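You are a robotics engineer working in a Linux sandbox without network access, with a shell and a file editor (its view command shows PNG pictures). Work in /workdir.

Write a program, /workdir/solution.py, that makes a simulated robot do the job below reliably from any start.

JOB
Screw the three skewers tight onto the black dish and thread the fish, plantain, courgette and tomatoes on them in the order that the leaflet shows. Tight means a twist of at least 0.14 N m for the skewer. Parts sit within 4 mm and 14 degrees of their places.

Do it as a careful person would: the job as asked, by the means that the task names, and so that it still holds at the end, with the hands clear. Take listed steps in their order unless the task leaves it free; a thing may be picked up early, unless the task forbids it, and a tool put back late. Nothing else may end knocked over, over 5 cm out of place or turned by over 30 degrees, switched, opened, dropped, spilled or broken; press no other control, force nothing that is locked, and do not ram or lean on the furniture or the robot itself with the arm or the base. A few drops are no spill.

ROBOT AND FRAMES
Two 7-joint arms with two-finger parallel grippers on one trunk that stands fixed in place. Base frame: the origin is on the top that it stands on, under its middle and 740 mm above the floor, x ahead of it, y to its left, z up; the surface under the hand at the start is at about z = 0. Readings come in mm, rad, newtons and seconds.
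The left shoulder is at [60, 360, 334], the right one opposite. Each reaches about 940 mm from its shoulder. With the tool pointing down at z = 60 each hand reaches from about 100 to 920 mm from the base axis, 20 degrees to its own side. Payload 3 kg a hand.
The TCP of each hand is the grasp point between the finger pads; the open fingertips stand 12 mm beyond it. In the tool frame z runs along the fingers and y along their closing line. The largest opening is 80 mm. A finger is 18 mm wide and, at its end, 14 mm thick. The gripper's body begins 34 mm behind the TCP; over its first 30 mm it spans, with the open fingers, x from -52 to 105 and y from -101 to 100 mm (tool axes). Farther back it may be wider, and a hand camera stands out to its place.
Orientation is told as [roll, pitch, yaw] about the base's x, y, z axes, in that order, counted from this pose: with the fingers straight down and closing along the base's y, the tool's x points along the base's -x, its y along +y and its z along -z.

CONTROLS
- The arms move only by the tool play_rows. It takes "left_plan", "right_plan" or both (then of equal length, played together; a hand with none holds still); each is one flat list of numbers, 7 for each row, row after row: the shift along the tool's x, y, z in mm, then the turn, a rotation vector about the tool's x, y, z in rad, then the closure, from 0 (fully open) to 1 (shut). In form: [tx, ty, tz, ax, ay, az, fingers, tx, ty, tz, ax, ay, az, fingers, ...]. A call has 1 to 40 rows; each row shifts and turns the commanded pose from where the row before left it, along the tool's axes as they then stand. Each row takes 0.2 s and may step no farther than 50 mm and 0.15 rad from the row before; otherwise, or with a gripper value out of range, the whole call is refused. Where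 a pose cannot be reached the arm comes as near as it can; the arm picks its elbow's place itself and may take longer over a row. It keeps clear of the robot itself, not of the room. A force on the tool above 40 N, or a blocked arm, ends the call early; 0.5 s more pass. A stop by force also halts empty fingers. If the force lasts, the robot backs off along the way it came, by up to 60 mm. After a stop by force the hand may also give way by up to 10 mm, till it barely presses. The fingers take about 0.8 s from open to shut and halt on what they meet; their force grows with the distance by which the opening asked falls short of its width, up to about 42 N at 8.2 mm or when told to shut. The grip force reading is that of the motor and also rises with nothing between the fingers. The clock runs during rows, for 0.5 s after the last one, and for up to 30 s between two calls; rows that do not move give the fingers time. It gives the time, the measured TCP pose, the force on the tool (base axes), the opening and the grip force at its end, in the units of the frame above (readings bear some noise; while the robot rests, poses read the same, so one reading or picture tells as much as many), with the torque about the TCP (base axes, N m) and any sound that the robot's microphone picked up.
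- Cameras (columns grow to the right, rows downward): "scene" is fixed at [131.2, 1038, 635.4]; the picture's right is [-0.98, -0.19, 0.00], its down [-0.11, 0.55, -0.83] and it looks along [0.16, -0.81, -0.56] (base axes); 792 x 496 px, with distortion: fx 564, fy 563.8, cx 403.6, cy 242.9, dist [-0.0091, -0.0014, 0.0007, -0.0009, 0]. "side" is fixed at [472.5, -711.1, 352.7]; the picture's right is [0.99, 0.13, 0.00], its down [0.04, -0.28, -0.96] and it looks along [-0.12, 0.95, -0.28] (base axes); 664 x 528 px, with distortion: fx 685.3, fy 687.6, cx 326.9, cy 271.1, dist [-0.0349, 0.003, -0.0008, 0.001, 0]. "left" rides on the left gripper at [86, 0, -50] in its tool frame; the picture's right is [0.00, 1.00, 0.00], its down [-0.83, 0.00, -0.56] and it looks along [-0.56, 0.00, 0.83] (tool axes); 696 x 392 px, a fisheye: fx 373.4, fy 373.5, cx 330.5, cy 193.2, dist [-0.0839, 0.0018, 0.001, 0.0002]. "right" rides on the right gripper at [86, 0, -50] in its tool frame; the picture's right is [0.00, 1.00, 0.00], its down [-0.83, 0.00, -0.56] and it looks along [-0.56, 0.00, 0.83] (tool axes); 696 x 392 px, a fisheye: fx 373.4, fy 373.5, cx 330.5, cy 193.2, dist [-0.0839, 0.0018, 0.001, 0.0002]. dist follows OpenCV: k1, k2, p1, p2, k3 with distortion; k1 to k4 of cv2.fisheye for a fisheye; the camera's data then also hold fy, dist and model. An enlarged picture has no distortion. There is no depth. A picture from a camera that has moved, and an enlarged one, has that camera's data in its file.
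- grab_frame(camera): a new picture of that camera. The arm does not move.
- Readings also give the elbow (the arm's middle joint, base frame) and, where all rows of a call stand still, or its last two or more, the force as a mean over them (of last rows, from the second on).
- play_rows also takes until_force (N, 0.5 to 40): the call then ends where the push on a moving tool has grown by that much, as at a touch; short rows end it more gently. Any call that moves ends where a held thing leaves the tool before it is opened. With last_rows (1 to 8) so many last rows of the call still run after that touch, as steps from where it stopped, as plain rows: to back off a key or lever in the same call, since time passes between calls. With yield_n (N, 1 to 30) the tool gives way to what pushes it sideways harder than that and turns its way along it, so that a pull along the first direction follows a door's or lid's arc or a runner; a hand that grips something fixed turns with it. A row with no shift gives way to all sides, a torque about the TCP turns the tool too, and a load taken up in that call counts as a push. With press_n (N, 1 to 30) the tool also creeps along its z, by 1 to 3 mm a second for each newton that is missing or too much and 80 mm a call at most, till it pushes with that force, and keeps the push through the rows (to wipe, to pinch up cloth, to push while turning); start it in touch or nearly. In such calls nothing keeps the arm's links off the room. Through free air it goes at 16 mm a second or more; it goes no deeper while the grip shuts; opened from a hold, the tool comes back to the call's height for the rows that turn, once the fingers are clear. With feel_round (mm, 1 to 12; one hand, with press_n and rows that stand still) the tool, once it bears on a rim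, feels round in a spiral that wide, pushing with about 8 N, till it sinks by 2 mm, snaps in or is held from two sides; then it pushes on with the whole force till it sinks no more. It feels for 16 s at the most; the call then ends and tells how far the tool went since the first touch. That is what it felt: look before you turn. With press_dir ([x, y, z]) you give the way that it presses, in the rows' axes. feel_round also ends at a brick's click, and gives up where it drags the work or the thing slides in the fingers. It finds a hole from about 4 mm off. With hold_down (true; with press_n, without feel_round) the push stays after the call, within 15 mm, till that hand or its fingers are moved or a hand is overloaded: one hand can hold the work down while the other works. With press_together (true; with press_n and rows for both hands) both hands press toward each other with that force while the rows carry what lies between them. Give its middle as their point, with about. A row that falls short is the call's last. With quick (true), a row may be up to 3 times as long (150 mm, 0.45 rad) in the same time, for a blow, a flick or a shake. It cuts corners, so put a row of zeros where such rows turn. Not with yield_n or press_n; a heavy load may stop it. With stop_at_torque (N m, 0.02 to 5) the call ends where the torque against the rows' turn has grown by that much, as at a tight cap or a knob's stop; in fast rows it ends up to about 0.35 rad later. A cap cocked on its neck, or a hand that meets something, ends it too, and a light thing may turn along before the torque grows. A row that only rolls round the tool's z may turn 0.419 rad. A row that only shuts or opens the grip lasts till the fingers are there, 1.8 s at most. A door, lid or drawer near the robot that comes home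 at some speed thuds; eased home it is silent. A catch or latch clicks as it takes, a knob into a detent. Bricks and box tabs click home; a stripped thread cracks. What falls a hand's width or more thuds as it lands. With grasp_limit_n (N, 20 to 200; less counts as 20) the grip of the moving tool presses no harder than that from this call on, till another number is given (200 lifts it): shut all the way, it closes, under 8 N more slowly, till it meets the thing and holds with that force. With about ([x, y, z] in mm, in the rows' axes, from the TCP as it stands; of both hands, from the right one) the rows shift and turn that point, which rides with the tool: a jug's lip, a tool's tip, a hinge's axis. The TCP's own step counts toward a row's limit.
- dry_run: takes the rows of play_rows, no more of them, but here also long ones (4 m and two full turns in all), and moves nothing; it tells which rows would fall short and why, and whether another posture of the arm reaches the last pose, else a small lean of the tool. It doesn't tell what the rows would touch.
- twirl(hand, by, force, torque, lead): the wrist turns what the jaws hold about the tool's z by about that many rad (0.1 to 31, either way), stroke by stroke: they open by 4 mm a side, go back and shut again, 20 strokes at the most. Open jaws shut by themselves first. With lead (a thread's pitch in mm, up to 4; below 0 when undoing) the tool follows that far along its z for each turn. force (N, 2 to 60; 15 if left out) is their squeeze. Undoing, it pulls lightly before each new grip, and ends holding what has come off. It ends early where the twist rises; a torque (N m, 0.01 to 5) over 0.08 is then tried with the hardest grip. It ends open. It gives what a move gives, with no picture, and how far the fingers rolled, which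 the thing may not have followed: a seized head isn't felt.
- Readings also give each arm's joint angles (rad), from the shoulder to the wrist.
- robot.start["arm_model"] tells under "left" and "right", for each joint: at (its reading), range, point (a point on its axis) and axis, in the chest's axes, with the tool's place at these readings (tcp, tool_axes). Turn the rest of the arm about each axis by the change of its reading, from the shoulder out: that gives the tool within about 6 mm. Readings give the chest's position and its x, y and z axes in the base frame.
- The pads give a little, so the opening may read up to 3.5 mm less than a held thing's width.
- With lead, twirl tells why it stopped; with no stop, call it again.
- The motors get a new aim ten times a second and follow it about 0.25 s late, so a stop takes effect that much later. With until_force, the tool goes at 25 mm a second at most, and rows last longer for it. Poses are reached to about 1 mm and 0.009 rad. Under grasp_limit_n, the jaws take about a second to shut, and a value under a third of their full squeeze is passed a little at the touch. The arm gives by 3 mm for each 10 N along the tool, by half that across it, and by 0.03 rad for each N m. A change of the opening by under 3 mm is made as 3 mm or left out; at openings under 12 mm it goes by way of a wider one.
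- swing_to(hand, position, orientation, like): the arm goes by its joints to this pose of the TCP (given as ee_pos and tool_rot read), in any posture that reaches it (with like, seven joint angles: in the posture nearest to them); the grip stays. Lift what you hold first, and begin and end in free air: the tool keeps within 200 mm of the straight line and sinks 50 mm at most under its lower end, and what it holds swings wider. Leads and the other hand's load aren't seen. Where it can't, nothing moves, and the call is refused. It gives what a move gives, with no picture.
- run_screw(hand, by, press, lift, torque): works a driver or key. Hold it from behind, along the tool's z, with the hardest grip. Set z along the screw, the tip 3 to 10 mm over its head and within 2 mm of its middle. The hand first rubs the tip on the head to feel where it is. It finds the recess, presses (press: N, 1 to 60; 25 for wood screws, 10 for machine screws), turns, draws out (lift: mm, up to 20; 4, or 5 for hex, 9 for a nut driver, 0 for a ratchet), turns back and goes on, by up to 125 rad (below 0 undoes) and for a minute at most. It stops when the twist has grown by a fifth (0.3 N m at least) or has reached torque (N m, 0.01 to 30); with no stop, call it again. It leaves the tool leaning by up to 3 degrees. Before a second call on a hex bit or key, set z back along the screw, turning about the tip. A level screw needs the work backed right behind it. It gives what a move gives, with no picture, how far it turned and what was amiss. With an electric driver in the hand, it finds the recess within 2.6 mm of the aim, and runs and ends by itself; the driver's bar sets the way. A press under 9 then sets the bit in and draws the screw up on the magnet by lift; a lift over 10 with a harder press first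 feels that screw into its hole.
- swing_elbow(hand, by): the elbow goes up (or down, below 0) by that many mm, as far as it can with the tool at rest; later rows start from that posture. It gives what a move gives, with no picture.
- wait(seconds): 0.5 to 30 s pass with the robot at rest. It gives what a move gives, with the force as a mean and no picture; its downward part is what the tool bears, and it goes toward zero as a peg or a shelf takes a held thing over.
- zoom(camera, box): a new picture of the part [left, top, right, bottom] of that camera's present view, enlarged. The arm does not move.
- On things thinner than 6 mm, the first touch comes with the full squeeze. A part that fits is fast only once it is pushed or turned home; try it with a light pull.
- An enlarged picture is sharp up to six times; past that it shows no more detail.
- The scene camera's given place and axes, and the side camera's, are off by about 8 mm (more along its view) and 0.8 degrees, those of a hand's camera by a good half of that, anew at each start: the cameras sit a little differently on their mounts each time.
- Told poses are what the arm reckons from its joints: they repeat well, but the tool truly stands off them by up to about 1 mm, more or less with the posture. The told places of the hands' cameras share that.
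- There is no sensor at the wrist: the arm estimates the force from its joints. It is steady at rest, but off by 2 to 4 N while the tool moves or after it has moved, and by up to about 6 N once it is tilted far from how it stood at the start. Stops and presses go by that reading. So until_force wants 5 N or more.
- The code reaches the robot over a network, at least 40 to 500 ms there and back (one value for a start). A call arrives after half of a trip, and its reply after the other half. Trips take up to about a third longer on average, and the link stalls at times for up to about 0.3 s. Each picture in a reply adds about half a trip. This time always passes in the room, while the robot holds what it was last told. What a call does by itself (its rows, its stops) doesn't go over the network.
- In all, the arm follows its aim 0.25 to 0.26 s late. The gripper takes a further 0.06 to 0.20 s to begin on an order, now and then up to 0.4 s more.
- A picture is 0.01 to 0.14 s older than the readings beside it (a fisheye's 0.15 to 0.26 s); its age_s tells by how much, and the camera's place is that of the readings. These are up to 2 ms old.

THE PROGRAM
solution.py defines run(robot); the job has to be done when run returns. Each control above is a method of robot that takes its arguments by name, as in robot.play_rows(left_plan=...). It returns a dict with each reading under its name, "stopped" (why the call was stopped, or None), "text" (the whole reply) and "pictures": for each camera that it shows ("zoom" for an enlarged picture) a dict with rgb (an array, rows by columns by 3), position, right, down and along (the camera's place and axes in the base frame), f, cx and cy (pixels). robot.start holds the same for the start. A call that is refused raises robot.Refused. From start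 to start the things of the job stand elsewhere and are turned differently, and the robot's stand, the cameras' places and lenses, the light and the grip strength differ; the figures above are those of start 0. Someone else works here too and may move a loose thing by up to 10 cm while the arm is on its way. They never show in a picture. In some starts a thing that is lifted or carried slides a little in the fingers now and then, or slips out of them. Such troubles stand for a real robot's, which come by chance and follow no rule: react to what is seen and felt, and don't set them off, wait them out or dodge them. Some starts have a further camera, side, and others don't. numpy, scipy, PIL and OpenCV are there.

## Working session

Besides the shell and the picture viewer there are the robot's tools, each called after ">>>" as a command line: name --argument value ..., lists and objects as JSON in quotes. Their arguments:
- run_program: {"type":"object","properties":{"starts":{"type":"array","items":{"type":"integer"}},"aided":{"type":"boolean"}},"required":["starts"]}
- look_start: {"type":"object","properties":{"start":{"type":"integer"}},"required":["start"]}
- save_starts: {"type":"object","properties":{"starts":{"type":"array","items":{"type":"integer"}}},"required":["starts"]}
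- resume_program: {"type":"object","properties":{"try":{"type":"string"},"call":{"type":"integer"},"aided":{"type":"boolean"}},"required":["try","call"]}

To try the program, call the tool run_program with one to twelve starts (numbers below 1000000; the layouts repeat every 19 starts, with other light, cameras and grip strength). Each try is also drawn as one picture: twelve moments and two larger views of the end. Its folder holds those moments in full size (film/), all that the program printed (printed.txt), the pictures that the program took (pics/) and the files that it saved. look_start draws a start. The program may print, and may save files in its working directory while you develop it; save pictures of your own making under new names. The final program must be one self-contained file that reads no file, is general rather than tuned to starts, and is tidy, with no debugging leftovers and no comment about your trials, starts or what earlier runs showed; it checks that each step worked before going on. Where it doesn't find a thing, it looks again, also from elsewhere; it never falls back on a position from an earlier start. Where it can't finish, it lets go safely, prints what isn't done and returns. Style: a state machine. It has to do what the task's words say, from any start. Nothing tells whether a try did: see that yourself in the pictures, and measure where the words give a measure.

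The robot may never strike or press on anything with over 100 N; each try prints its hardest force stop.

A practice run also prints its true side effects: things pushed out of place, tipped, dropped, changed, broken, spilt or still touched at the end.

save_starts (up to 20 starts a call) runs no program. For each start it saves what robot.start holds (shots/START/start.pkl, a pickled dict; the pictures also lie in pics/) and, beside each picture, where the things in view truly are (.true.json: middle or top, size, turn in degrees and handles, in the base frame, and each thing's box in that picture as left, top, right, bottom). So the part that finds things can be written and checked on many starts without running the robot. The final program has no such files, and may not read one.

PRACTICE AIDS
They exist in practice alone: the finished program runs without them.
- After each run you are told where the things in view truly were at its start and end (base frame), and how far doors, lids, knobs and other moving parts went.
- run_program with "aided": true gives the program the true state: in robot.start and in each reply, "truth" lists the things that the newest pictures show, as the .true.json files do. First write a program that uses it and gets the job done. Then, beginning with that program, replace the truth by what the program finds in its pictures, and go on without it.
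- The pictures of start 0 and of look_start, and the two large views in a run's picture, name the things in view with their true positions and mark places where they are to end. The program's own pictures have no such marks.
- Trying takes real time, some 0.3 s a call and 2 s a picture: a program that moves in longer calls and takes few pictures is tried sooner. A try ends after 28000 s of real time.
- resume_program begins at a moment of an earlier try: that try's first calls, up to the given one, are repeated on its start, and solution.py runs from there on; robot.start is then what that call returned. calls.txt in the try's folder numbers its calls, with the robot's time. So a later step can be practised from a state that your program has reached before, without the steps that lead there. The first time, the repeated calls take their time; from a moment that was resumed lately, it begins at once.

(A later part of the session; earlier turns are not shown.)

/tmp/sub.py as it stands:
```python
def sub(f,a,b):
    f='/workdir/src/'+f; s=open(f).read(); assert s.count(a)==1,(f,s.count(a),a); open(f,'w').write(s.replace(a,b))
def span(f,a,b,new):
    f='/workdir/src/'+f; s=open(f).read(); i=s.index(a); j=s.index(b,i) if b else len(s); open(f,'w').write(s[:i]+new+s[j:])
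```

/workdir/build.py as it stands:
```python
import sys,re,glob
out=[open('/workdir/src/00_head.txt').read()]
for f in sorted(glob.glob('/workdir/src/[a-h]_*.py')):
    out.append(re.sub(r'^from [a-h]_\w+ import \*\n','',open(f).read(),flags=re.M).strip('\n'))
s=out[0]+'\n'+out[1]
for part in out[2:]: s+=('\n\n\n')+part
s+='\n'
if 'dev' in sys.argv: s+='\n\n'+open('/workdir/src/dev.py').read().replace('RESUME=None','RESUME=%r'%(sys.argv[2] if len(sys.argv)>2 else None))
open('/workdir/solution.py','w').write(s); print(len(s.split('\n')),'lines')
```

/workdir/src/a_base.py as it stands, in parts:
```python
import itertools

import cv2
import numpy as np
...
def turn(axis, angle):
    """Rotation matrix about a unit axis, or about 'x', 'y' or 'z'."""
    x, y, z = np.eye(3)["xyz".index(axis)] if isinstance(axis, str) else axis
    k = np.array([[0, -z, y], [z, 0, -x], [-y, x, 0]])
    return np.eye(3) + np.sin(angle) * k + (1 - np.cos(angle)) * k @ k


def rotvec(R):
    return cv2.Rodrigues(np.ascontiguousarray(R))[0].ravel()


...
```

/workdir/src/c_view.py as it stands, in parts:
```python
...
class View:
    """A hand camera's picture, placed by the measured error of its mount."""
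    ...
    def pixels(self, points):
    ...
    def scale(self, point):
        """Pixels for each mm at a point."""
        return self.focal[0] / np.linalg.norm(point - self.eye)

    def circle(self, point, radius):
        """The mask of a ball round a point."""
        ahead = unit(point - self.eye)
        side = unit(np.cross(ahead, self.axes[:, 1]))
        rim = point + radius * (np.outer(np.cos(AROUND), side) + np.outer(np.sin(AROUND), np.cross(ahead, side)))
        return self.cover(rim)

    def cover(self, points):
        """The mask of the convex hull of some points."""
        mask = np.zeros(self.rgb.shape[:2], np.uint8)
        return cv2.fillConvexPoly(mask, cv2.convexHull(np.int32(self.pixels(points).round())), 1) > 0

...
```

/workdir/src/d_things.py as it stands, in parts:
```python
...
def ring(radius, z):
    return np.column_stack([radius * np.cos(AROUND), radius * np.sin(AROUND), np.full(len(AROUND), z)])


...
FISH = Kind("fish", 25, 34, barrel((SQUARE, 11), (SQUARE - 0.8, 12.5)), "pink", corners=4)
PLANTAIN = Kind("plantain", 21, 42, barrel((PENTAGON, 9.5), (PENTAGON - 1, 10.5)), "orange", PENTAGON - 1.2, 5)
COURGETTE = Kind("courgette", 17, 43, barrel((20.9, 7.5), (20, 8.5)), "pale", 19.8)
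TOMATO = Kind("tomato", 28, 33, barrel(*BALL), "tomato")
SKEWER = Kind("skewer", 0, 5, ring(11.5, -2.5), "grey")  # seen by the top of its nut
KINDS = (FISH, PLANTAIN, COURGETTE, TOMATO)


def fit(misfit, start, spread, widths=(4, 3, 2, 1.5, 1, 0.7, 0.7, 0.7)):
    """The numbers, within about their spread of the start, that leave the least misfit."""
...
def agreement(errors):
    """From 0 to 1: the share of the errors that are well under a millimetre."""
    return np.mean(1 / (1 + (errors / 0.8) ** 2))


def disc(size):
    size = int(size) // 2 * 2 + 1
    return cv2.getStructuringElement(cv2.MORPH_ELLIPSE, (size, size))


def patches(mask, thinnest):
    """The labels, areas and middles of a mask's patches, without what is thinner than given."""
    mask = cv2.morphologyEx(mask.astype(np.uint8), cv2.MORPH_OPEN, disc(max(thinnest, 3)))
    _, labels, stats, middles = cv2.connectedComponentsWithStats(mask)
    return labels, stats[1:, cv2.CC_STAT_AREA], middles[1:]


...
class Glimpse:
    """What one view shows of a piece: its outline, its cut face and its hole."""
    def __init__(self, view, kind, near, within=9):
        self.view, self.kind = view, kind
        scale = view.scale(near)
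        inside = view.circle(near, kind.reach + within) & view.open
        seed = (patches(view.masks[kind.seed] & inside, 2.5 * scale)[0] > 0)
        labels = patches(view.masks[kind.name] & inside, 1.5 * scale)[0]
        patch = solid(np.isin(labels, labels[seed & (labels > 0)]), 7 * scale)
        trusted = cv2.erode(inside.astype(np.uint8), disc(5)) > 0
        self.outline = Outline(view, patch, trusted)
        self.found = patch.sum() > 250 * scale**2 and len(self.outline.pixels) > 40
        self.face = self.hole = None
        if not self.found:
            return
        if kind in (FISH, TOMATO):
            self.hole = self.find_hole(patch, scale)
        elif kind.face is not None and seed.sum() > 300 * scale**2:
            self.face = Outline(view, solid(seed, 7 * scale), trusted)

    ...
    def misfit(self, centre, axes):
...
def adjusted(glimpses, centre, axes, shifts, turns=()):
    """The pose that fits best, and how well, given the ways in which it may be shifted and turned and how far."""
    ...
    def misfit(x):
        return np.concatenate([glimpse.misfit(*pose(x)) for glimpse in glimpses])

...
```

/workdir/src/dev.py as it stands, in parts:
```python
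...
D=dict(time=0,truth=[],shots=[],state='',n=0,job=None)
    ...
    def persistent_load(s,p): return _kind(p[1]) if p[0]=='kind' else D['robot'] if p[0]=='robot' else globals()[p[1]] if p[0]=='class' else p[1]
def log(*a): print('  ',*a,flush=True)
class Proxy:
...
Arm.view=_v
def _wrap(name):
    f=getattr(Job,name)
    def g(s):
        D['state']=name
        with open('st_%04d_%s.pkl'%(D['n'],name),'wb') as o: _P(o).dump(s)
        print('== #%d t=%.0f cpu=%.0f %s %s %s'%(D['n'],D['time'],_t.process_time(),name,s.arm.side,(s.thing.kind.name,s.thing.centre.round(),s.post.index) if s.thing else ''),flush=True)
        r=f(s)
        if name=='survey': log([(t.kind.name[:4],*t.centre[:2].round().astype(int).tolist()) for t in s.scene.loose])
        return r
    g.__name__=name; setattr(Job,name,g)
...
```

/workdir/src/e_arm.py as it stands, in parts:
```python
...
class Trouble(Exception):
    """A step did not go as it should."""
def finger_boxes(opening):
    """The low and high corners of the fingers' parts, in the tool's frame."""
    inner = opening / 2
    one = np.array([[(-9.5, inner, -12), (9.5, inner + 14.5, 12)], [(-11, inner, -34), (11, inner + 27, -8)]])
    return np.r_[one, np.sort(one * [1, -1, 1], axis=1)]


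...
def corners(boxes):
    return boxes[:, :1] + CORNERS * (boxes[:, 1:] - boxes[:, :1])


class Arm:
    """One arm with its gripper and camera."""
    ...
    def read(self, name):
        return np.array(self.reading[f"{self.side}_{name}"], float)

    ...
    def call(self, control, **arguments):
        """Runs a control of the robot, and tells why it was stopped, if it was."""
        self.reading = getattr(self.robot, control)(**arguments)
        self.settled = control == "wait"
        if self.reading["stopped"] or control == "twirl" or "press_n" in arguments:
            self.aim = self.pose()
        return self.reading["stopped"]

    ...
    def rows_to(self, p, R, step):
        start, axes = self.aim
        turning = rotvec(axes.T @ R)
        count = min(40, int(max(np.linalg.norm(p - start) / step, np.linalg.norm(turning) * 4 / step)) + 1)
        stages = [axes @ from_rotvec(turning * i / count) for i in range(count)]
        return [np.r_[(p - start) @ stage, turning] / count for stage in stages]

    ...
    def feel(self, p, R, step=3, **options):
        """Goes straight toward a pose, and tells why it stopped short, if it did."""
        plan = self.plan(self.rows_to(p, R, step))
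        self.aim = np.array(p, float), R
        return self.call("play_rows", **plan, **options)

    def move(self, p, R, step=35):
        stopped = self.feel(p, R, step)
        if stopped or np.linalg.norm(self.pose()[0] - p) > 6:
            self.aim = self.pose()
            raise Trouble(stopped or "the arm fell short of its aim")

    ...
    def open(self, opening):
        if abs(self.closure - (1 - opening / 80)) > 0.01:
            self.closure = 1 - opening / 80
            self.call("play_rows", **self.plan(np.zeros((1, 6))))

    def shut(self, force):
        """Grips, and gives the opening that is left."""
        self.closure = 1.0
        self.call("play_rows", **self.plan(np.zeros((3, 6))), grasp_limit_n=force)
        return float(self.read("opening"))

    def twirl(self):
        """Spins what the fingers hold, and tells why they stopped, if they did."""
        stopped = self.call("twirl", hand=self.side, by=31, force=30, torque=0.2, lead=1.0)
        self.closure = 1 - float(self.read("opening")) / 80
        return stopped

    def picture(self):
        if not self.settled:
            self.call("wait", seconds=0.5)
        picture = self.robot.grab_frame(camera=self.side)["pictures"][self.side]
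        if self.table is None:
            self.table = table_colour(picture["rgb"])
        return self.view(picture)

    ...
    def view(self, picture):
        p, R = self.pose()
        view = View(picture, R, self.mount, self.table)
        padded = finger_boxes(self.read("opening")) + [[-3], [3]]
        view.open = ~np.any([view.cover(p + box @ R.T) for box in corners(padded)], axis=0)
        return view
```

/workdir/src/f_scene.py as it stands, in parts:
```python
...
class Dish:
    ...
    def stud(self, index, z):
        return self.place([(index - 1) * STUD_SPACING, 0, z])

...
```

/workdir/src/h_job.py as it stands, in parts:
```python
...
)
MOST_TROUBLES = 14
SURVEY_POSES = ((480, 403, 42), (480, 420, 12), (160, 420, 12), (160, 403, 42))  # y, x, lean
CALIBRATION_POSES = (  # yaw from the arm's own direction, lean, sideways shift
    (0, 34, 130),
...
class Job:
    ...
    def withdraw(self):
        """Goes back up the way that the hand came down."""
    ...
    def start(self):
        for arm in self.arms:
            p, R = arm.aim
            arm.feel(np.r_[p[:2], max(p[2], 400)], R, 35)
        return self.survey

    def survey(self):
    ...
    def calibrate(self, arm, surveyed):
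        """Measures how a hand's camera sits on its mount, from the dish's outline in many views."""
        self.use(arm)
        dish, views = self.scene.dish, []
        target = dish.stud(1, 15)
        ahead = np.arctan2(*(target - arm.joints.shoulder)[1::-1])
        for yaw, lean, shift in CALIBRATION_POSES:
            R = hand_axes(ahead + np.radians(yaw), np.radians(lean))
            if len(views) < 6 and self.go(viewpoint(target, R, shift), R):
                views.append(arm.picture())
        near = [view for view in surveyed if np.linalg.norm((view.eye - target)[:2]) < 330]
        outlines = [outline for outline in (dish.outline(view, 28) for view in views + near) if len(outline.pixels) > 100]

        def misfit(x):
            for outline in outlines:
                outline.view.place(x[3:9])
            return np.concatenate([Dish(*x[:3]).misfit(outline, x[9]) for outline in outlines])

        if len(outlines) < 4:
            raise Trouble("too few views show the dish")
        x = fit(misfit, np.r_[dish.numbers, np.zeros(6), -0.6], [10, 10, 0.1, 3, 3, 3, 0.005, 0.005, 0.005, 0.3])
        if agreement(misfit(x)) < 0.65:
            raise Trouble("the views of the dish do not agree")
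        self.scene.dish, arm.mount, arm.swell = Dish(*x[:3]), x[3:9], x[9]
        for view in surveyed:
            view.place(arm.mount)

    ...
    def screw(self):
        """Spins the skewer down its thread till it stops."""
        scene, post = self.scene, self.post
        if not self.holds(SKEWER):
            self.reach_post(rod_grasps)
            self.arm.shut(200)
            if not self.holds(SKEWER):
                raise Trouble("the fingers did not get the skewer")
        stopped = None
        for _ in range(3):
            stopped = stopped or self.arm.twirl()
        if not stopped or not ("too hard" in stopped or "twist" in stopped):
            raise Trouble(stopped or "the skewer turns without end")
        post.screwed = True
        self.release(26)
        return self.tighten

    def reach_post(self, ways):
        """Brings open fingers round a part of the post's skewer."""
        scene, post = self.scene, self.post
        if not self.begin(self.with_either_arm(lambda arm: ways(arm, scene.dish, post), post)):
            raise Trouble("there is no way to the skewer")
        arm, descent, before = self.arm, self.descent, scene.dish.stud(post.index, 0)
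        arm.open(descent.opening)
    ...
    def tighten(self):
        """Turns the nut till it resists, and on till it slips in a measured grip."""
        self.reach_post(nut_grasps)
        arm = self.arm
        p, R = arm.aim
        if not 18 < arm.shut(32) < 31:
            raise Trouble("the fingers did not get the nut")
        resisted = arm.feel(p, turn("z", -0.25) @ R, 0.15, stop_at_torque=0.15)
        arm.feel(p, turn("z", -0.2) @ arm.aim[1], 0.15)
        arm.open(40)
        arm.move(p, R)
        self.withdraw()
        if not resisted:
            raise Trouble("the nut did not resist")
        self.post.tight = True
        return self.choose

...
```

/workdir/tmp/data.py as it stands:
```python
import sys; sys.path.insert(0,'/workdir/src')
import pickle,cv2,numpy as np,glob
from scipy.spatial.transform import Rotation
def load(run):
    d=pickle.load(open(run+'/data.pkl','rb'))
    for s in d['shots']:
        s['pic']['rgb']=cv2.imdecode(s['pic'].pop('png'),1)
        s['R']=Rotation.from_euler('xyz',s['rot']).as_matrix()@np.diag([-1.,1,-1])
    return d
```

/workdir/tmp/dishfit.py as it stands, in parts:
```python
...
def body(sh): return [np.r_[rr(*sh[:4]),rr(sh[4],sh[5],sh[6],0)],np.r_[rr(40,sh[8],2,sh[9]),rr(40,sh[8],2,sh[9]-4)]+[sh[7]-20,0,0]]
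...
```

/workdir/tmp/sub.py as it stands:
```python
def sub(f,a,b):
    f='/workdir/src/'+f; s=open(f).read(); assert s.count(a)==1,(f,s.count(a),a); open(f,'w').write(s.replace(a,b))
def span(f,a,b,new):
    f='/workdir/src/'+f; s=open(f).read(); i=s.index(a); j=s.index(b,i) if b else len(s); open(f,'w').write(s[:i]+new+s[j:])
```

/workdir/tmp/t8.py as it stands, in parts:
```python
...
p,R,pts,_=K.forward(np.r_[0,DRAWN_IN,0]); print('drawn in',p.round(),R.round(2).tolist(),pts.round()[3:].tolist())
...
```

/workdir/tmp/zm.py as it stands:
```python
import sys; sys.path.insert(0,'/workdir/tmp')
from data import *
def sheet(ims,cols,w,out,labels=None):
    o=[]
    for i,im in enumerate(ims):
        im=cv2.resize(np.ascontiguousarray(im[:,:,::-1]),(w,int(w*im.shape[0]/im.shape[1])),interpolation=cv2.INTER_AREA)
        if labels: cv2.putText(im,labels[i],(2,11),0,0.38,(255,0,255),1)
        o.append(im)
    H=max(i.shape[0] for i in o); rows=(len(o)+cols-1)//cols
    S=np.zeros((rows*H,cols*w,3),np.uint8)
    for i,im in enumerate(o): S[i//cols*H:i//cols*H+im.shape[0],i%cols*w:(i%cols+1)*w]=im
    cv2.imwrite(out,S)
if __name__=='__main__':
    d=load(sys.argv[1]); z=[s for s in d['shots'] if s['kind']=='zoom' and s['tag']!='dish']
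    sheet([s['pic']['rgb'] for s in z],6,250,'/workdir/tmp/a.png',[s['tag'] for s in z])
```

>>> run_program --starts '[0,21]' --aided true

```text
start 0: the program ran to its end; ended at 1107 s after 643 calls; force stops 0; side effects: none; picture: runs/016_start0/film.png
truly, at the start (base frame, mm): skewer dish middle [351.0, 189.0, 15.0], turned -87.0 degrees; plantain slice middle [210.0, 182.0, 11.0], turned -20.0 degrees; fish chunk middle [332.0, 566.0, 25.0], turned -36.0 degrees; courgette slice middle [547.0, -142.0, 9.0], turned 56.0 degrees; cherry tomato middle [177.0, -16.0, 14.0], turned -35.0 degrees; courgette slice middle [250.0, -138.0, 9.0], turned 88.0 degrees; cherry tomato middle [476.0, 126.0, 14.0], turned -15.0 degrees; plantain slice middle [180.0, 246.0, 11.0], turned 16.0 degrees; fish chunk middle [225.0, 442.0, 25.0], turned -53.0 degrees; fish chunk middle [210.0, 583.0, 25.0], turned -78.0 degrees; courgette slice middle [516.0, 60.0, 9.0], turned 60.0 degrees; cherry tomato middle [455.0, 185.0, 14.0], turned 117.0 degrees; plantain slice middle [388.0, 398.0, 23.0], turned -11.0 degrees; skewer middle [321.0, -184.0, 85.0], turned -85.0 degrees; skewer middle [396.0, -178.0, 85.0], turned -85.0 degrees; skewer middle [471.0, -172.0, 85.0], turned -85.0 degrees
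truly, at the end (base frame, mm): skewer dish middle [351.0, 190.0, 15.0], turned -88.0 degrees; plantain slice middle [210.0, 182.0, 11.0], turned -20.0 degrees; fish chunk middle [332.0, 566.0, 25.0], turned -36.0 degrees; courgette slice middle [547.0, -142.0, 9.0], turned 56.0 degrees; cherry tomato middle [177.0, -16.0, 14.0], turned -35.0 degrees; courgette slice middle [250.0, -138.0, 9.0], turned 88.0 degrees; cherry tomato middle [476.0, 126.0, 14.0], turned -15.0 degrees; plantain slice middle [180.0, 246.0, 11.0], turned 16.0 degrees; fish chunk middle [225.0, 442.0, 25.0], turned -53.0 degrees; fish chunk middle [210.0, 583.0, 25.0], turned -78.0 degrees; courgette slice middle [516.0, 60.0, 9.0], turned 60.0 degrees; cherry tomato middle [455.0, 185.0, 14.0], turned 117.0 degrees; plantain slice middle [388.0, 398.0, 23.0], turned -11.0 degrees; skewer middle [350.0, 202.0, 91.0], turned 80.0 degrees; skewer middle [396.0, -178.0, 85.0], turned -85.0 degrees; skewer middle [471.0, -172.0, 85.0], turned -85.0 degrees
an', 387, 396), ('plan', 210, 182), ('plan', 180, 246), ('cour', 250, -138), ('cour', 514, 61), ('cour', 546, -141), ('toma', 474, 127), ('toma', 453, 185), ('toma', 178, -17)]
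== #588 t=1012 cpu=30 choose right 
== #588 t=1012 cpu=30 tighten right 
   descent right [350. 203.  37.] yaw -88 lean 40 roll 7 None
   dish [349.45 202.14   4.76] d [-0.74 -0.56  0.01] q 0.82
   #594 play_rows {'until_force': 8} [349.6, 202.2, 37.8] F [-3.0, -0.4, 1.4] Tz -0.06 op 40.0 0.1  
   #595 play_rows {'grasp_limit_n': 32} [349.1, 202.1, 37.8] F [-5.6, -1.8, 1.8] Tz -0.07 op 24.9 27.4  
   #596 play_rows {'stop_at_torque': 0.15} [349.3, 201.4, 38.2] F [-2.5, -1.0, 1.9] Tz 0.01 op 24.9 27.5 stopped in row 2 (right hand): the torque grew by the amount asked; the commanded pose is now the measured one 
   REFUSED play_rows row 1 steps farther than a row can; nothing moved 0
tighten: row 1 steps farther than a row can; nothing moved
== #599 t=1038 cpu=31 recover right 
== #602 t=1042 cpu=31 survey right 
   dish [350.07 202.96   4.75] d [-0.33  1.66 -0.01] q 0.33
   [('skew', 395, -177), ('skew', 470, -170), ('fish', 222, 440), ('fish', 332, 567), ('fish', 207, 584), ('plan', 388, 400), ('plan', 210, 182), ('plan', 180, 246), ('cour', 515, 60), ('cour', 546, -141), ('cour', 250, -138), ('toma', 474, 127), ('toma', 453, 186), ('toma', 178, -16)]
== #628 t=1076 cpu=33 choose left 
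== #628 t=1076 cpu=33 tighten left 
   descent left [350. 203.  37.] yaw 17 lean 40 roll -7 None
   dish [350.29 203.03   4.75] d [0.22 0.07 0.  ] q 0.90
   #634 play_rows {'until_force': 8} [350.7, 202.7, 37.4] F [-2.2, -2.2, 1.7] Tz -0.13 op 40.0 0.1  
   #635 play_rows {'grasp_limit_n': 32} [350.6, 202.9, 37.5] F [-1.3, -1.3, 3.1] Tz -0.05 op 25.2 27.8  
   #636 play_rows {'stop_at_torque': 0.15} [349.6, 202.9, 37.8] F [-3.2, -1.4, 3.1] Tz -0.11 op 25.2 27.0 stopped in row 3 (left hand): the torque grew by the amount asked; the commanded pose is now the measured one 
   REFUSED play_rows row 1 steps farther than a row can; nothing moved 0
tighten: row 1 steps farther than a row can; nothing moved
== #639 t=1099 cpu=33 recover left 
== #642 t=1103 cpu=33 finish left 
== #643 t=1107 cpu=33 report left 
Not done: skewer 1 is not screwed tight.
Not done: skewer 1 lacks plantain, fish, courgette, tomato.
Not done: skewer 2 is not screwed tight.
Not done: skewer 2 lacks courgette, tomato, plantain, fish.
Not done: skewer 3 is not screwed tight.
Not done: skewer 3 lacks fish, courgette, tomato, plantain.

start 21: the program ran to its end; ended at 1460 s after 635 calls; force stops 0; side effects: none; picture: runs/016_start21/film.png
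truly, at the start (base frame, mm): skewer dish middle [355.0, -92.0, 15.0], turned -89.0 degrees; plantain slice middle [459.0, 296.0, 11.0], turned 58.0 degrees; fish chunk middle [329.0, 205.0, 25.0], turned -153.0 degrees; courgette slice middle [427.0, -544.0, 9.0], turned 116.0 degrees; cherry tomato middle [487.0, -375.0, 26.0], turned 80.0 degrees; courgette slice middle [186.0, -401.0, 9.0], turned -113.0 degrees; cherry tomato middle [498.0, -488.0, 14.0], turned -172.0 degrees; plantain slice middle [526.0, -137.0, 11.0], turned 52.0 degrees; fish chunk middle [481.0, 37.0, 17.0], turned 20.0 degrees; fish chunk middle [456.0, -81.0, 13.0], turned 154.0 degrees; courgette slice middle [227.0, -103.0, 9.0], turned 160.0 degrees; cherry tomato middle [503.0, -230.0, 14.0], turned 117.0 degrees; plantain slice middle [228.0, -18.0, 11.0], turned -52.0 degrees; skewer middle [285.0, -455.0, 85.0], turned -99.0 degrees; skewer middle [359.0, -467.0, 85.0], turned -99.0 degrees; skewer middle [433.0, -479.0, 85.0], turned -99.0 degrees
truly, at the end (base frame, mm): skewer dish middle [355.0, -89.0, 15.0], turned -91.0 degrees; plantain slice middle [459.0, 296.0, 11.0], turned 58.0 degrees; fish chunk middle [329.0, 205.0, 25.0], turned -153.0 degrees; courgette slice middle [427.0, -544.0, 9.0], turned 116.0 degrees; cherry tomato middle [487.0, -375.0, 26.0], turned 80.0 degrees; courgette slice middle [186.0, -401.0, 9.0], turned -113.0 degrees; cherry tomato middle [498.0, -488.0, 14.0], turned -172.0 degrees; plantain slice middle [526.0, -137.0, 11.0], turned 52.0 degrees; fish chunk middle [481.0, 37.0, 17.0], turned 20.0 degrees; fish chunk middle [456.0, -81.0, 13.0], turned 154.0 degrees; courgette slice middle [227.0, -103.0, 9.0], turned 160.0 degrees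; cherry tomato middle [503.0, -230.0, 14.0], turned 117.0 degrees; plantain slice middle [228.0, -18.0, 11.0], turned -52.0 degrees; skewer middle [285.0, -455.0, 85.0], turned -99.0 degrees; skewer middle [359.0, -467.0, 85.0], turned -99.0 degrees; skewer middle [355.0, -76.0, 91.0], turned -26.0 degrees
', 525, -137), ('plan', 227, -19), ('plan', 457, 296), ('cour', 227, -104), ('cour', 425, -543), ('cour', 186, -401), ('toma', 500, -229), ('toma', 486, -374), ('toma', 494, -488)]
== #580 t=1371 cpu=30 choose right 
== #580 t=1371 cpu=30 tighten right 
   descent right [354. -78.  37.] yaw 104 lean 40 roll -7 None
   dish [354.22 -77.19   4.7 ] d [ 0.38  0.71 -0.  ] q 0.81
   #586 play_rows {'until_force': 8} [354.5, -77.4, 38.2] F [0.2, 1.8, 0.7] Tz 0.13 op 40.1 0.0  
   #587 play_rows {'grasp_limit_n': 32} [354.2, -77.5, 38.2] F [-1.6, 0.3, 0.6] Tz 0.19 op 25.0 23.6  
   #588 play_rows {'stop_at_torque': 0.15} [354.7, -78.1, 38.2] F [-0.3, -1.0, 1.0] Tz 0.15 op 25.0 23.6 stopped in row 3 (right hand): the torque grew by the amount asked; the commanded pose is now the measured one 
   REFUSED play_rows row 1 steps farther than a row can; nothing moved 0
tighten: row 1 steps farther than a row can; nothing moved
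== #591 t=1393 cpu=30 recover right 
== #594 t=1397 cpu=30 survey right 
   dish [353.69 -77.73   4.7 ] d [-0.31 -0.73 -0.01] q 0.34
   [('skew', 358, -466), ('skew', 285, -455), ('fish', 328, 204), ('fish', 455, -81), ('fish', 480, 37), ('plan', 457, 296), ('plan', 227, -19), ('plan', 525, -137), ('cour', 227, -103), ('cour', 425, -543), ('cour', 186, -401), ('toma', 486, -375), ('toma', 499, -227), ('toma', 494, -487)]
== #620 t=1427 cpu=32 choose left 
== #620 t=1427 cpu=32 tighten left 
   descent left [354. -78.  37.] yaw 179 lean 40 roll 7 None
   dish [354.38 -75.23   4.7 ] d [0.69 2.5  0.  ] q 0.82
   #626 play_rows {'until_force': 8} [354.1, -75.6, 37.9] F [0.4, -2.0, 2.7] Tz 0.06 op 39.8 0.0  
   #627 play_rows {'grasp_limit_n': 32} [354.2, -75.4, 37.9] F [1.0, -1.4, 2.8] Tz 0.04 op 25.2 24.1  
   #628 play_rows {'stop_at_torque': 0.15} [353.8, -75.1, 38.1] F [-1.6, -3.4, 2.4] Tz 0.04 op 24.7 23.7 stopped in row 7 (left hand): the torque grew by the amount asked; the commanded pose is now the measured one 
   REFUSED play_rows row 1 steps farther than a row can; nothing moved 0
tighten: row 1 steps farther than a row can; nothing moved
== #631 t=1451 cpu=33 recover left 
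== #634 t=1455 cpu=33 finish left 
== #635 t=1460 cpu=33 report left 
Not done: skewer 1 is not screwed tight.
Not done: skewer 1 lacks plantain, fish, courgette, tomato.
Not done: skewer 2 is not screwed tight.
Not done: skewer 2 lacks courgette, tomato, plantain, fish.
Not done: skewer 3 is not screwed tight.
Not done: skewer 3 lacks fish, courgette, tomato, plantain.
```

```bash
cd /workdir; head -48 runs/016_start0/printed.txt | cut -c1-260; echo; head -60 runs/016_start21/printed.txt | cut -c1-260
```

```text
== #0 t=0 cpu=1 start left 
== #2 t=2 cpu=1 survey left 
   dish [350.56 195.71   1.62] d [-0.59 12.15  0.  ] q 0.27
   dish [350.4  197.29   4.76] d [ 0.03 -4.26  0.  ] q 0.30
   REFUSED swing_to it found no way there; nothing moved [304. 271. 235.]
   calibrated right [-2.84 -4.08  7.94] [ 0.01 -0.33 -0.09] swell 0.22 [350.12 201.97   4.76] [([351.0, 189.0, 15.0], -87.0)]
   calibrated left [-0.15  4.39  3.48] [-0.18 -0.22  0.21] swell -0.70 [350.48 202.25   4.76] [([351.0, 189.0, 15.0], -87.0)]
   [('skew', 395, -177), ('skew', 321, -183), ('skew', 470, -171), ('fish', 332, 568), ('fish', 223, 442), ('fish', 207, 585), ('plan', 388, 397), ('plan', 211, 182), ('plan', 180, 246), ('cour', 250, -138), ('cour', 514, 61), ('cour', 546, -141), ('toma', 474
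== #64 t=96 cpu=4 choose left 
== #64 t=96 cpu=4 locate left ('skewer', array([ 321., -183.,   30.]), 1)
   resting_pose skewer [ 321.6 -182.8   30.5] d [ 1.6 -1.9  0. ] tilt 0 yaw 0 q 0.77 || err [ 0.6  1.2 -0.5] tilt 0 yaw -85.0
== #72 t=106 cpu=4 pick left ('skewer', array([ 322., -183.,   30.]), 1)
   descent left [ 322. -183.  133.] yaw 165 lean 15 roll 0 (array([-26.5,   0. ,  99. ]), array([ 0.26,  0.  , -0.97]))
   pick skewer [ 321.7 -183.4   30.5] d [ 0.1 -0.6  0. ] tilt 0 yaw 0 q 0.92 || err [ 0.7  0.6 -0.5] tilt 0 yaw -85.0
   #78 play_rows {'until_force': 8} [321.4, -182.9, 133.1] F [-0.3, -0.5, 0.5] Tz 0.11 op 25.8 0.2  
   #79 play_rows {'grasp_limit_n': 200} [321.4, -182.9, 133.0] F [-0.4, -0.8, 0.5] Tz 0.1 op 4.9 41.6  
== #81 t=123 cpu=5 carry left ('skewer', array([ 322., -183.,   30.]), 1)
   descent left [350. 202. 139.] yaw -28 lean 15 roll 0 (array([-26.5,   0. ,  99. ]), array([ 0.26,  0.  , -0.97]))
== #82 t=127 cpu=5 align left ('skewer', array([ 322., -183.,   30.]), 1)
   dish [350.21 202.46   4.75] d [-0.27  0.21 -0.  ] q 0.81
   check_held skewer [346.7 206.3 234.8] d [-3.6  3.5  7.6] tilt 3 yaw 167 q 0.90 || err [-3.3  3.3  6.8] tilt 0 yaw 82.0
   dish [350.36 202.24   4.76] d [ 0.15 -0.22  0.  ] q 0.88
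   check_held skewer [360.1 196.6  69.4] d [10.  -5.3 10.8] tilt 10 yaw 168 q 0.60 || err [11.1 -6.4 10.4] tilt 0 yaw 81.0
== #90 t=134 cpu=5 seat left ('skewer', array([ 322., -183.,   30.]), 1)
   #91 play_rows {'until_force': 6} [350.5, 201.9, 141.9] F [0.4, -2.5, -2.3] Tz -0.19 op 4.9 42.0 stopped in row 11 (left hand): the force on the tool changed by as much as was asked; the commanded pose now l 
== #94 t=140 cpu=5 screw left 
   descent right [350. 202. 142.] yaw 60 lean 0 roll 0 None
   dish [349.71 202.6    4.76] d [-0.65  0.37  0.  ] q 0.84
   #101 play_rows {'until_force': 8} [349.6, 202.7, 142.2] F [0.2, -1.6, -0.2] Tz -0.04 op 40.0 0.0  
   #102 play_rows {'grasp_limit_n': 200} [349.9, 202.5, 142.4] F [0.8, -2.5, 0.3] Tz -0.05 op 4.9 41.5  
   #103 twirl {} [349.8, 202.3, 139.2] F [0.2, -0.7, -1.8] Tz -0.07 op 11.9 0.0  fingers rolled: 17.802 | strokes: 7
   #104 twirl {} [349.5, 202.4, 139.3] F [1.2, -1.1, -0.4] Tz 0.08 op 11.9 0.0 it turns too hard, or the strokes slip, at about 0.14 N m fingers rolled: 4.555 | strokes: 4
== #107 t=260 cpu=6 tighten right 
   descent right [350. 203.  37.] yaw -87 lean 40 roll 7 None
   dish [349.1  202.67   4.76] d [-0.61  0.07  0.  ] q 0.79
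   #113 play_rows {'until_force': 8} [348.9, 202.3, 38.1] F [-1.9, -3.0, 2.1] Tz -0.13 op 40.0 0.1  
   #114 play_rows {'grasp_limit_n': 32} [348.6, 202.3, 38.2] F [-4.5, -3.5, 2.7] Tz -0.22 op 25.2 27.9  
   #115 play_rows {'stop_at_torque': 0.15} [348.7, 202.5, 38.5] F [-1.5, -0.3, 2.8] Tz -0.13 op 24.6 25.3 stopped in row 6 (right hand): the torque grew by the amount asked; the commanded pose is now the measured one 
   REFUSED play_rows row 1 steps farther than a row can; nothing moved 0
tighten: row 1 steps farther than a row can; nothing moved
== #118 t=284 cpu=6 recover right 
== #121 t=288 cpu=6 survey right 
   dish [349.39 203.21   4.75] d [-0.17  2.03 -0.01] q 0.34
   [('skew', 395, -176), ('skew', 470, -171), ('fish', 223, 440), ('fish', 332, 567), ('fish', 207, 584), ('plan', 388, 401), ('plan', 210, 183), ('plan', 180, 247), ('cour', 515, 60), ('cour', 546, -141), ('cour', 250, -138), ('toma', 474, 128), ('toma', 453,
== #148 t=325 cpu=8 choose left 
== #148 t=325 cpu=8 tighten left 
   descent left [349. 203.  37.] yaw 17 lean 40 roll -7 None
   dish [349.73 203.26   4.76] d [0.34 0.05 0.  ] q 0.88

== #0 t=0 cpu=1 start left 
== #2 t=3 cpu=1 survey left 
   dish [350.89 -96.95   1.57] d [0.89 6.05 0.  ] q 0.14
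   dish [350.95 -80.97   4.71] d [ 0.95  4.03 -0.  ] q 0.21
   calibrated right [ 1.39  4.5  -4.81] [-0.01 -0.43  0.26] swell -0.61 [354.19 -79.37   4.73] [([355.0, -92.0, 15.0], -89.0)]
   calibrated left [ 2.93 -3.8  -6.21] [-0.22 -0.08 -0.04] swell -1.05 [353.87 -78.38   4.73] [([355.0, -92.0, 15.0], -89.0)]
   [('skew', 358, -467), ('skew', 286, -455), ('skew', 431, -479), ('fish', 454, -81), ('fish', 479, 37), ('fish', 328, 206), ('plan', 525, -137), ('plan', 457, 296), ('plan', 227, -19), ('cour', 227, -104), ('cour', 425, -543), ('cour', 186, -402), ('toma', 4
== #66 t=95 cpu=4 choose left 
== #67 t=100 cpu=4 locate right ('skewer', array([ 431., -479.,   30.]), 1)
   resting_pose skewer [ 433.  -478.2   30.5] d [2.1 0.9 0. ] tilt 0 yaw 0 q 0.76 || err [-0.   0.8 -0.5] tilt 0 yaw -99.0
== #75 t=109 cpu=4 pick right ('skewer', array([ 433., -478.,   30.]), 1)
   descent right [ 433. -478.  133.] yaw -30 lean 0 roll 0 (array([  0. ,   0. , 102.5]), array([ 0.,  0., -1.]))
   pick skewer [ 432.2 -477.9   30.5] d [-0.7  0.3  0. ] tilt 0 yaw 0 q 0.87 || err [-0.8  1.1 -0.5] tilt 0 yaw -99.0
   #81 play_rows {'until_force': 8} [433.4, -478.2, 132.9] F [-1.5, 0.1, 0.8] Tz 0.1 op 25.4 0.1  
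   #82 play_rows {'grasp_limit_n': 200} [433.4, -478.2, 132.8] F [-1.6, 0.0, 1.4] Tz 0.11 op 5.0 23.7  
== #84 t=123 cpu=4 carry right ('skewer', array([ 433., -478.,   30.]), 1)
   descent right [354. -78. 139.] yaw 46 lean 0 roll 0 (array([  0. ,   0. , 102.5]), array([ 0.,  0., -1.]))
== #85 t=126 cpu=4 align right ('skewer', array([ 433., -478.,   30.]), 1)
   dish [354.48 -79.62   4.73] d [ 0.61 -1.25 -0.01] q 0.75
   check_held skewer [349.7 -80.6 234.9] d [-4.  -2.6  7.8] tilt 6 yaw 76 q 0.71 || err [-4.3 -2.6  7.9] tilt 0 yaw -23.0
   dish [354.18 -78.95   4.73] d [-0.29  0.67  0.  ] q 0.87
   check_held skewer [345.9 -92.6  62.1] d [ -8.6 -12.8   3.5] tilt 4 yaw 76 q 0.57 || err [ -9.1 -13.6   3.1] tilt 0 yaw -24.0
== #93 t=132 cpu=5 seat right ('skewer', array([ 433., -478.,   30.]), 1)
   #94 play_rows {'until_force': 6} [354.4, -79.5, 142.0] F [-3.0, 1.3, -0.3] Tz 0.07 op 5.0 24.1 stopped in row 12 (right hand): the force on the tool changed by as much as was asked; the commanded pose now  
== #94 t=135 cpu=5 screw right 
   #95 twirl {} [354.2, -78.9, 139.1] F [-2.4, -0.2, 1.1] Tz 0.1 op 12.0 0.1  fingers rolled: 17.453 | strokes: 7
   #96 twirl {} [356.6, -79.7, 138.5] F [-1.7, 0.4, -0.2] Tz -0.06 op 12.0 0.0  fingers rolled: 9.425 | strokes: 8
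   #97 twirl {} [359.4, -78.7, 138.3] F [-0.7, -0.3, -1.5] Tz -0.02 op 12.0 0.1  fingers rolled: 15.708 | strokes: 6
screw: the skewer turns without end
== #97 t=320 cpu=5 recover right 
== #101 t=324 cpu=5 survey right 
   dish [354.8  -78.26   4.72] d [ 0.8  -1.26  0.01] q 0.30
   [('skew', 358, -466), ('skew', 285, -455), ('fish', 328, 204), ('fish', 455, -81), ('fish', 480, 38), ('plan', 457, 296), ('plan', 228, -18), ('plan', 525, -137), ('cour', 227, -103), ('cour', 426, -543), ('cour', 186, -401), ('toma', 486, -375), ('toma', 4
== #127 t=355 cpu=7 choose left 
== #127 t=355 cpu=7 screw left 
   descent left [355. -78. 142.] yaw -60 lean 0 roll 0 None
   dish [355.44 -75.73   4.72] d [0.64 2.54 0.  ] q 0.78
   #133 play_rows {'until_force': 8} [355.5, -75.7, 142.6] F [-0.2, 0.7, 1.9] Tz 0.14 op 40.1 0.1  
   #134 play_rows {'grasp_limit_n': 200} [355.3, -75.7, 142.2] F [-1.0, 0.6, 2.0] Tz 0.09 op 4.8 24.3  
   #135 twirl {} [355.3, -76.7, 141.6] F [0.1, -0.8, 0.0] Tz 0.01 op 12.0 0.1  fingers rolled: 11.606 | strokes: 10
   #136 twirl {} [356.5, -76.8, 142.3] F [-0.5, 0.7, 1.4] Tz 0.0 op 12.0 0.1  fingers rolled: 14.312 | strokes: 8
   #137 twirl {} [356.7, -77.0, 144.0] F [0.3, -1.2, 0.4] Tz -0.03 op 12.0 0.1  fingers rolled: 15.708 | strokes: 6
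screw: the skewer turns without end
== #137 t=567 cpu=7 recover left 
== #141 t=571 cpu=7 survey left 
   dish [355.19 -77.21   4.72] d [-0.81 -0.21  0.01] q 0.30
   [('skew', 358, -468), ('skew', 284, -456), ('fish', 479, 37), ('fish', 454, -82), ('fish', 327, 207), ('plan', 521, -144), ('plan', 457, 297), ('plan', 236, -23), ('cour', 227, -104), ('cour', 425, -543), ('cour', 186, -402), ('toma', 500, -230), ('toma', 4
== #167 t=607 cpu=9 choose right 
== #167 t=607 cpu=9 screw right 
   descent right [355. -77. 142.] yaw 45 lean 0 roll 0 None
   dish [356.55 -76.77   4.72] d [ 1.37  0.44 -0.01] q 0.80
   #173 play_rows {'until_force': 8} [356.8, -76.9, 142.5] F [-1.3, 0.8, -1.5] Tz 0.09 op 39.6 0.0  
   #174 play_rows {'grasp_limit_n': 200} [356.9, -77.0, 142.4] F [-0.5, 0.1, -1.4] Tz 0.09 op 5.0 24.2  
   #175 twirl {} [357.5, -78.6, 143.7] F [0.4, -1.0, -2.2] Tz 0.11 op 12.0 0.0  fingers rolled: 17.453 | strokes: 7
   #176 twirl {} [358.4, -77.7, 144.2] F [-1.9, 0.8, -1.6] Tz 0.01 op 12.0 0.0  fingers rolled: 15.708 | strokes: 6
   #177 twirl {} [355.7, -76.1, 143.0] F [-2.1, 0.6, -1.0] Tz -0.01 op 12.0 0.1 it turns too hard, or the strokes slip, at about 0.13 N m fingers rolled: 3.648 | strokes: 4
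== #180 t=791 cpu=9 tighten right 
   descent right [357. -77.  37.] yaw 135 lean 40 roll 7 None
   dish [355.21 -76.84   4.7 ] d [-1.34 -0.07 -0.02] q 0.79
   #186 play_rows {'until_force': 8} [355.3, -76.7, 38.4] F [-1.2, 0.1, -0.2] Tz 0.2 op 40.1 0.1  
```

```bash
cd /workdir; cat > tmp/sh.py <<'E'
import sys; sys.path.insert(0,'/workdir/tmp'); sys.path.insert(0,'/workdir/src')
from zm import sheet
from h_job import *
import pickle,glob
np.set_printoptions(suppress=True,precision=2,linewidth=200)
KN={k.name:k for k in (*KINDS,SKEWER)}
def shots(r): return pickle.load(open(r+'/shots.pkl','rb'))
def mk(s):
    pic=dict(s['pic']); pic['rgb']=cv2.imdecode(pic['png'],1)
    v=View(pic,s['R'],s['mount'],s['T']); padded=finger_boxes(s['opening'])+[[-3],[3]]
    v.open=~np.any([v.cover(s['p']+b@s['R'].T) for b in corners(padded)],axis=0); return v
def iszoom(s): return s['pic'].get('model')!='fisheye'
def draw(g,c,A):
    im=g.view.rgb.copy(); im[~g.view.open]//=2; k=max(1,int(g.view.scale(c)/2.5))
    for o,col in((g.outline,(255,0,255)),(g.face,(0,255,255))):
        if o:
            for u in o.pixels: cv2.circle(im,tuple(int(a) for a in u),k,col,-1)
    if g.hole is not None: cv2.circle(im,tuple(int(a) for a in g.view.pixels(g.view.eye+g.hole*100)[0]),2*k,(0,255,255),-1)
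    cv2.polylines(im,[cv2.convexHull(np.int32(g.view.pixels(g.kind.body@A.T+c)))],True,(255,255,0),max(1,k-1))
    return im
if __name__=='__main__':
    # sh.py cols width run:state[:zoom|frame] or run:n0-n1 ...
    ims=[];lab=[]
    for a in sys.argv[3:]:
        r,sel,*k=a.split(':')
        for s in shots(glob.glob('/workdir/runs/'+r)[0]):
            ok=s['state']==sel if sel[0].isalpha() else int(sel.split('-')[0])<=s['n']<=int(sel.split('-')[-1])
            if ok and (not k or iszoom(s)==(k[0]=='zoom')): ims.append(mk(s).rgb); lab.append('%s #%d %s'%(r,s['n'],s['state']))
    sheet(ims[:36],int(sys.argv[1]),int(sys.argv[2]),'/workdir/tmp/a.png',lab)
E
python tmp/sh.py 4 390 016_start0:align 016_start21:align
```

```text
(no output)
```

View /workdir/tmp/a.png

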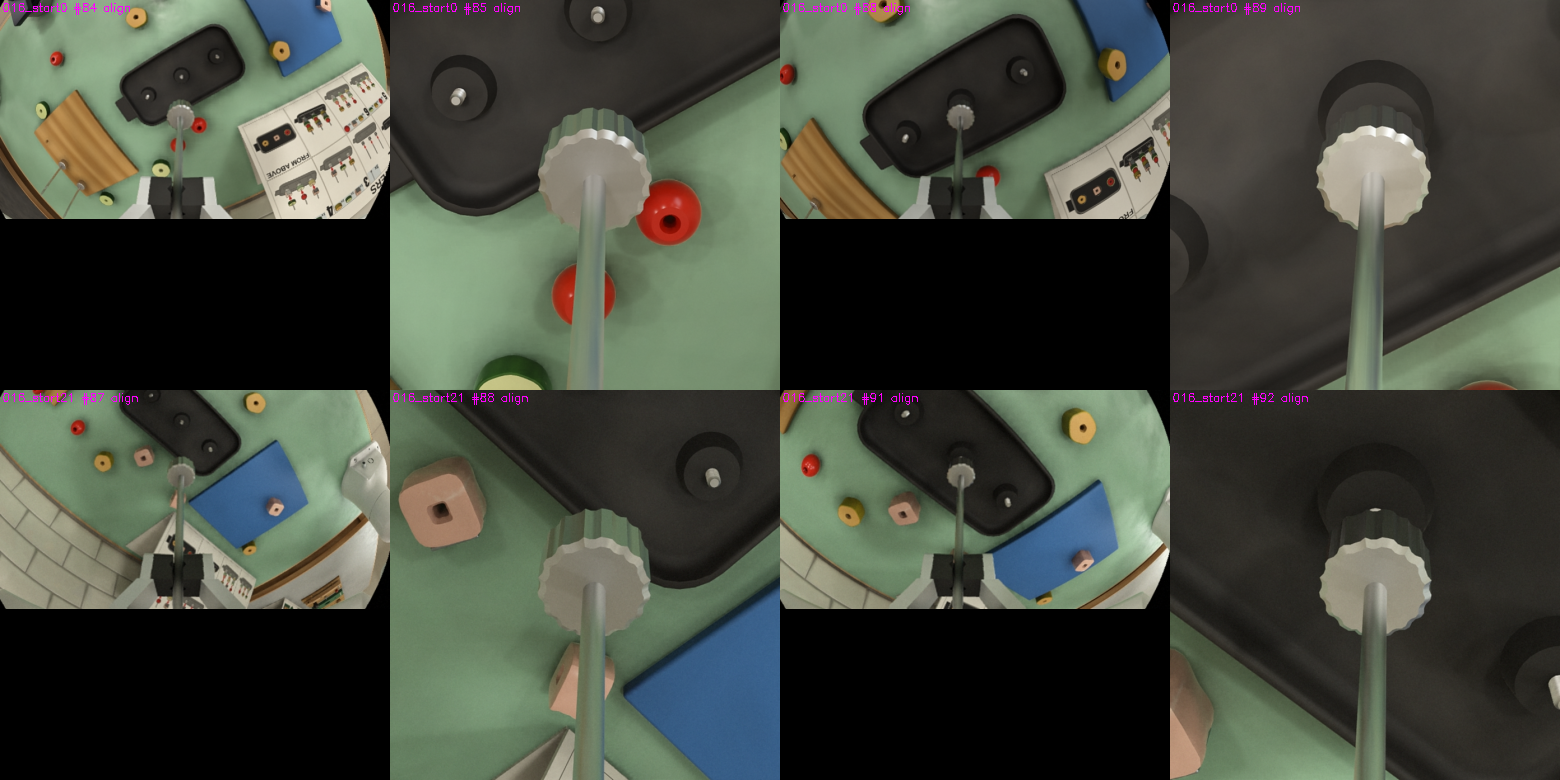

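```bash
cd /workdir; export OMP_NUM_THREADS=1; python - <<'E'
import sys; sys.path.insert(0,'tmp')
from sub import *
sub('e_arm.py','int(max(np.linalg.norm(p - start) / step, np.linalg.norm(turning) * 4 / step)) + 1','int(max(np.linalg.norm(p - start), np.linalg.norm(turning) * 250) / step) + 1')
span('e_arm.py','    def twirl(self)','    def picture','''    def twirl(self, angle):
        """Spins what the fingers hold; gives how far they rolled, and why they stopped, if they did."""
        stopped = self.call("twirl", hand=self.side, by=angle, force=30, torque=0.2, lead=1.0)
        self.closure = 1 - float(self.read("opening")) / 80
        return float(re.search(r"fingers rolled: (-?[\\d.]+)", self.reading["text"])[1]), stopped

''')
sub('a_base.py','import itertools\n','import itertools\nimport re\n')
span('h_job.py','        stopped = None\n','        post.screwed = True','''        left, stopped = THREAD_ANGLE, None
        while left > 1 and not stopped:
            rolled, stopped = self.arm.twirl(left)
            left -= max(rolled, 3)
        if stopped and not ("too hard" in stopped or "twist" in stopped):
            raise Trouble(stopped)
''')
sub('h_job.py','MOST_TROUBLES = 14\n','MOST_TROUBLES = 14\nTHREAD_ANGLE = 22.0  # half a turn more than the thread takes\n')
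span('h_job.py','        resisted = arm.feel','        self.post.tight = True','''        for _ in range(3):
            if not 18 < arm.shut(32) < 31:
                raise Trouble("the fingers did not get the nut")
            resisted = arm.feel(p, turn("z", -0.25) @ R, 8, stop_at_torque=0.18)
            arm.feel(p, turn("z", -0.2) @ arm.aim[1], 8)
            arm.open(40)
            arm.move(p, R)
            if resisted:
                break
        self.withdraw()
        if not resisted:
            self.post.screwed = False
            raise Trouble("the nut does not resist")
''')
sub('h_job.py','''        p, R = arm.aim
        if not 18 < arm.shut(32) < 31:
            raise Trouble("the fingers did not get the nut")
''','''        p, R = arm.aim
''')
span('h_job.py','        x = fit(misfit, np.r_[dish.numbers','        if agreement(misfit(x)) < 0.65','''        spread = [10, 10, 0.1, 3, 3, 3, 0.005, 0.005, 0.005, 0.3]
        either_way = [np.r_[dish.numbers + [0, 0, half_turn], np.zeros(6), -0.6] for half_turn in (0, np.pi)]
        x = max((fit(misfit, start, spread) for start in either_way), key=lambda x: agreement(misfit(x)))
''')
sub('d_things.py','ring(11.5, -2.5), "grey")','ring(12, -1), "grey")')
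sub('d_things.py','''        seed = (patches(view.masks[kind.seed] & inside, 2.5 * scale)[0] > 0)
''','''        trusted = cv2.erode(inside.astype(np.uint8), disc(5)) > 0
        if kind in DIMMEST and inside.any():
            light = view.rgb[..., 0] * (view.masks[kind.name] & inside)
            inside &= light > DIMMEST[kind] * np.percentile(light[inside], 95)
        seed = patches(view.masks[kind.seed] & inside, 2.5 * scale)[0] > 0
''')
sub('d_things.py','''7 * scale)
        trusted = cv2.erode(inside.astype(np.uint8), disc(5)) > 0
''','''7 * scale)
''')
sub('d_things.py','''KINDS = (FISH, PLANTAIN, COURGETTE, TOMATO)
''','''KINDS = (FISH, PLANTAIN, COURGETTE, TOMATO)
DIMMEST = {FISH: 0.3, SKEWER: 0.6}  # of its brightest part: these two have nearly the black dish's hue
''')
sub('dev.py',"def log(*a): print('  ',*a,flush=True)","_L=open('log.txt','a')\n_print=print\ndef print(*a,**k): _print(*a,file=_L,flush=True); _print(*a) if not str(a[0]).startswith(('  ','==')) else None\ndef log(*a): print('  ',*a)")
sub('dev.py','def _wrap(name):','''def peek(s,tag):
    if not D['truth']: return
    D['robot'].grab_frame(camera='scene'); log('TRUTH',tag,[(t['centre'],t['yaw'],t['tilt']) for t in D['truth'] if np.linalg.norm(np.array(t['centre'][:2])-s.scene.dish.stud(s.post.index,0)[:2])<25])
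_tw=Arm.twirl
def _twirl(s,a):
    r=_tw(s,a); peek(D['job'],'twirl'); return r
Arm.twirl=_twirl
def _wrap(name):''')
sub('dev.py',"        if name=='survey'","        if name in('tighten','inspect'): peek(s,name)\n        if name=='survey'")
E
python tmp/t8.py | tail -1; python tmp/t4.py | tail -4; cat > tmp/t9.py <<'E'
from sh import *
ims=[];lab=[]
for r in sys.argv[1:]:
  for s in shots(glob.glob('/workdir/runs/'+r)[0]):
    if s['state']=='align' and iszoom(s):
        v=mk(s); k=KN[s['kind']]; R=s['R']; c=s['p']+R@s['held'][0]; A=R@s['held'][1]
        g=Glimpse(v,k,c,14); c2,A2,q=adjusted([g],c,A,R.T*[[3],[.7],[3]],[0.1*R[:,1]])
        T=[np.array(t['centre'])-[0,0,54*(k is SKEWER)] for t in s['truth'] if k.name in t['name'] and t['size'][0]<60]; t=min(T,key=lambda t:np.linalg.norm(t-c)) if T else c*np.nan
        print(r,s['n'],k.name,'nominal err',((c-t)@R).round(1),'fit err',((c2-t)@R).round(1),'turn %.1f'%np.degrees(rotvec(A2@A.T)@R[:,1]),'q %.2f'%q)
        ims.append(draw(g,c2,A2)); lab.append(str(s['n']))
sheet(ims[:32],8,200,'/workdir/tmp/a.png',lab)
E
python tmp/t9.py 016_start0 016_start21; python build.py dev
```

```text
30 [-0.35  0.23 -1.99  0.79] [0.77 0.58 0.98 0.08] [2.45 1.26 4.47 0.88] [-2.45 -1.26 -4.47  0.62]
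plantain 30 [ 0.17  0.05 -1.3   0.8   0.08  0.92  0.27] [0.93 0.46 0.79 0.87 0.48 0.03 0.02]
fish 28 [-0.01  0.3  -1.11  2.39  0.46  0.86  0.25] [0.84 0.49 0.73 2.72 0.61 0.06 0.02]
courgette 28 [-0.06  0.3  -0.55  1.4   0.    0.85  0.24] [0.76 0.51 0.78 0.83 0.   0.05 0.01]
tomato 27 [-0.39  0.19  0.27  2.81  0.    0.93  0.25] [0.73 0.61 1.15 1.03 0.   0.05 0.01]
016_start0 85 skewer nominal err [-0.6 -0.1  0.7] fit err [2.2 1.2 0.5] turn -0.2 q 0.92
016_start0 89 skewer nominal err [-1.6 -0.5 -0. ] fit err [1.2 0.7 0.5] turn 1.7 q 0.89
016_start21 88 skewer nominal err [ 0.1  0.2 -0.1] fit err [ 1.9  1.4 -2. ] turn -1.3 q 0.90
016_start21 92 skewer nominal err [ 0.9 -0.2  0.4] fit err [ 2.8  1.2 -1.5] turn 1.9 q 0.91
1607 lines
```

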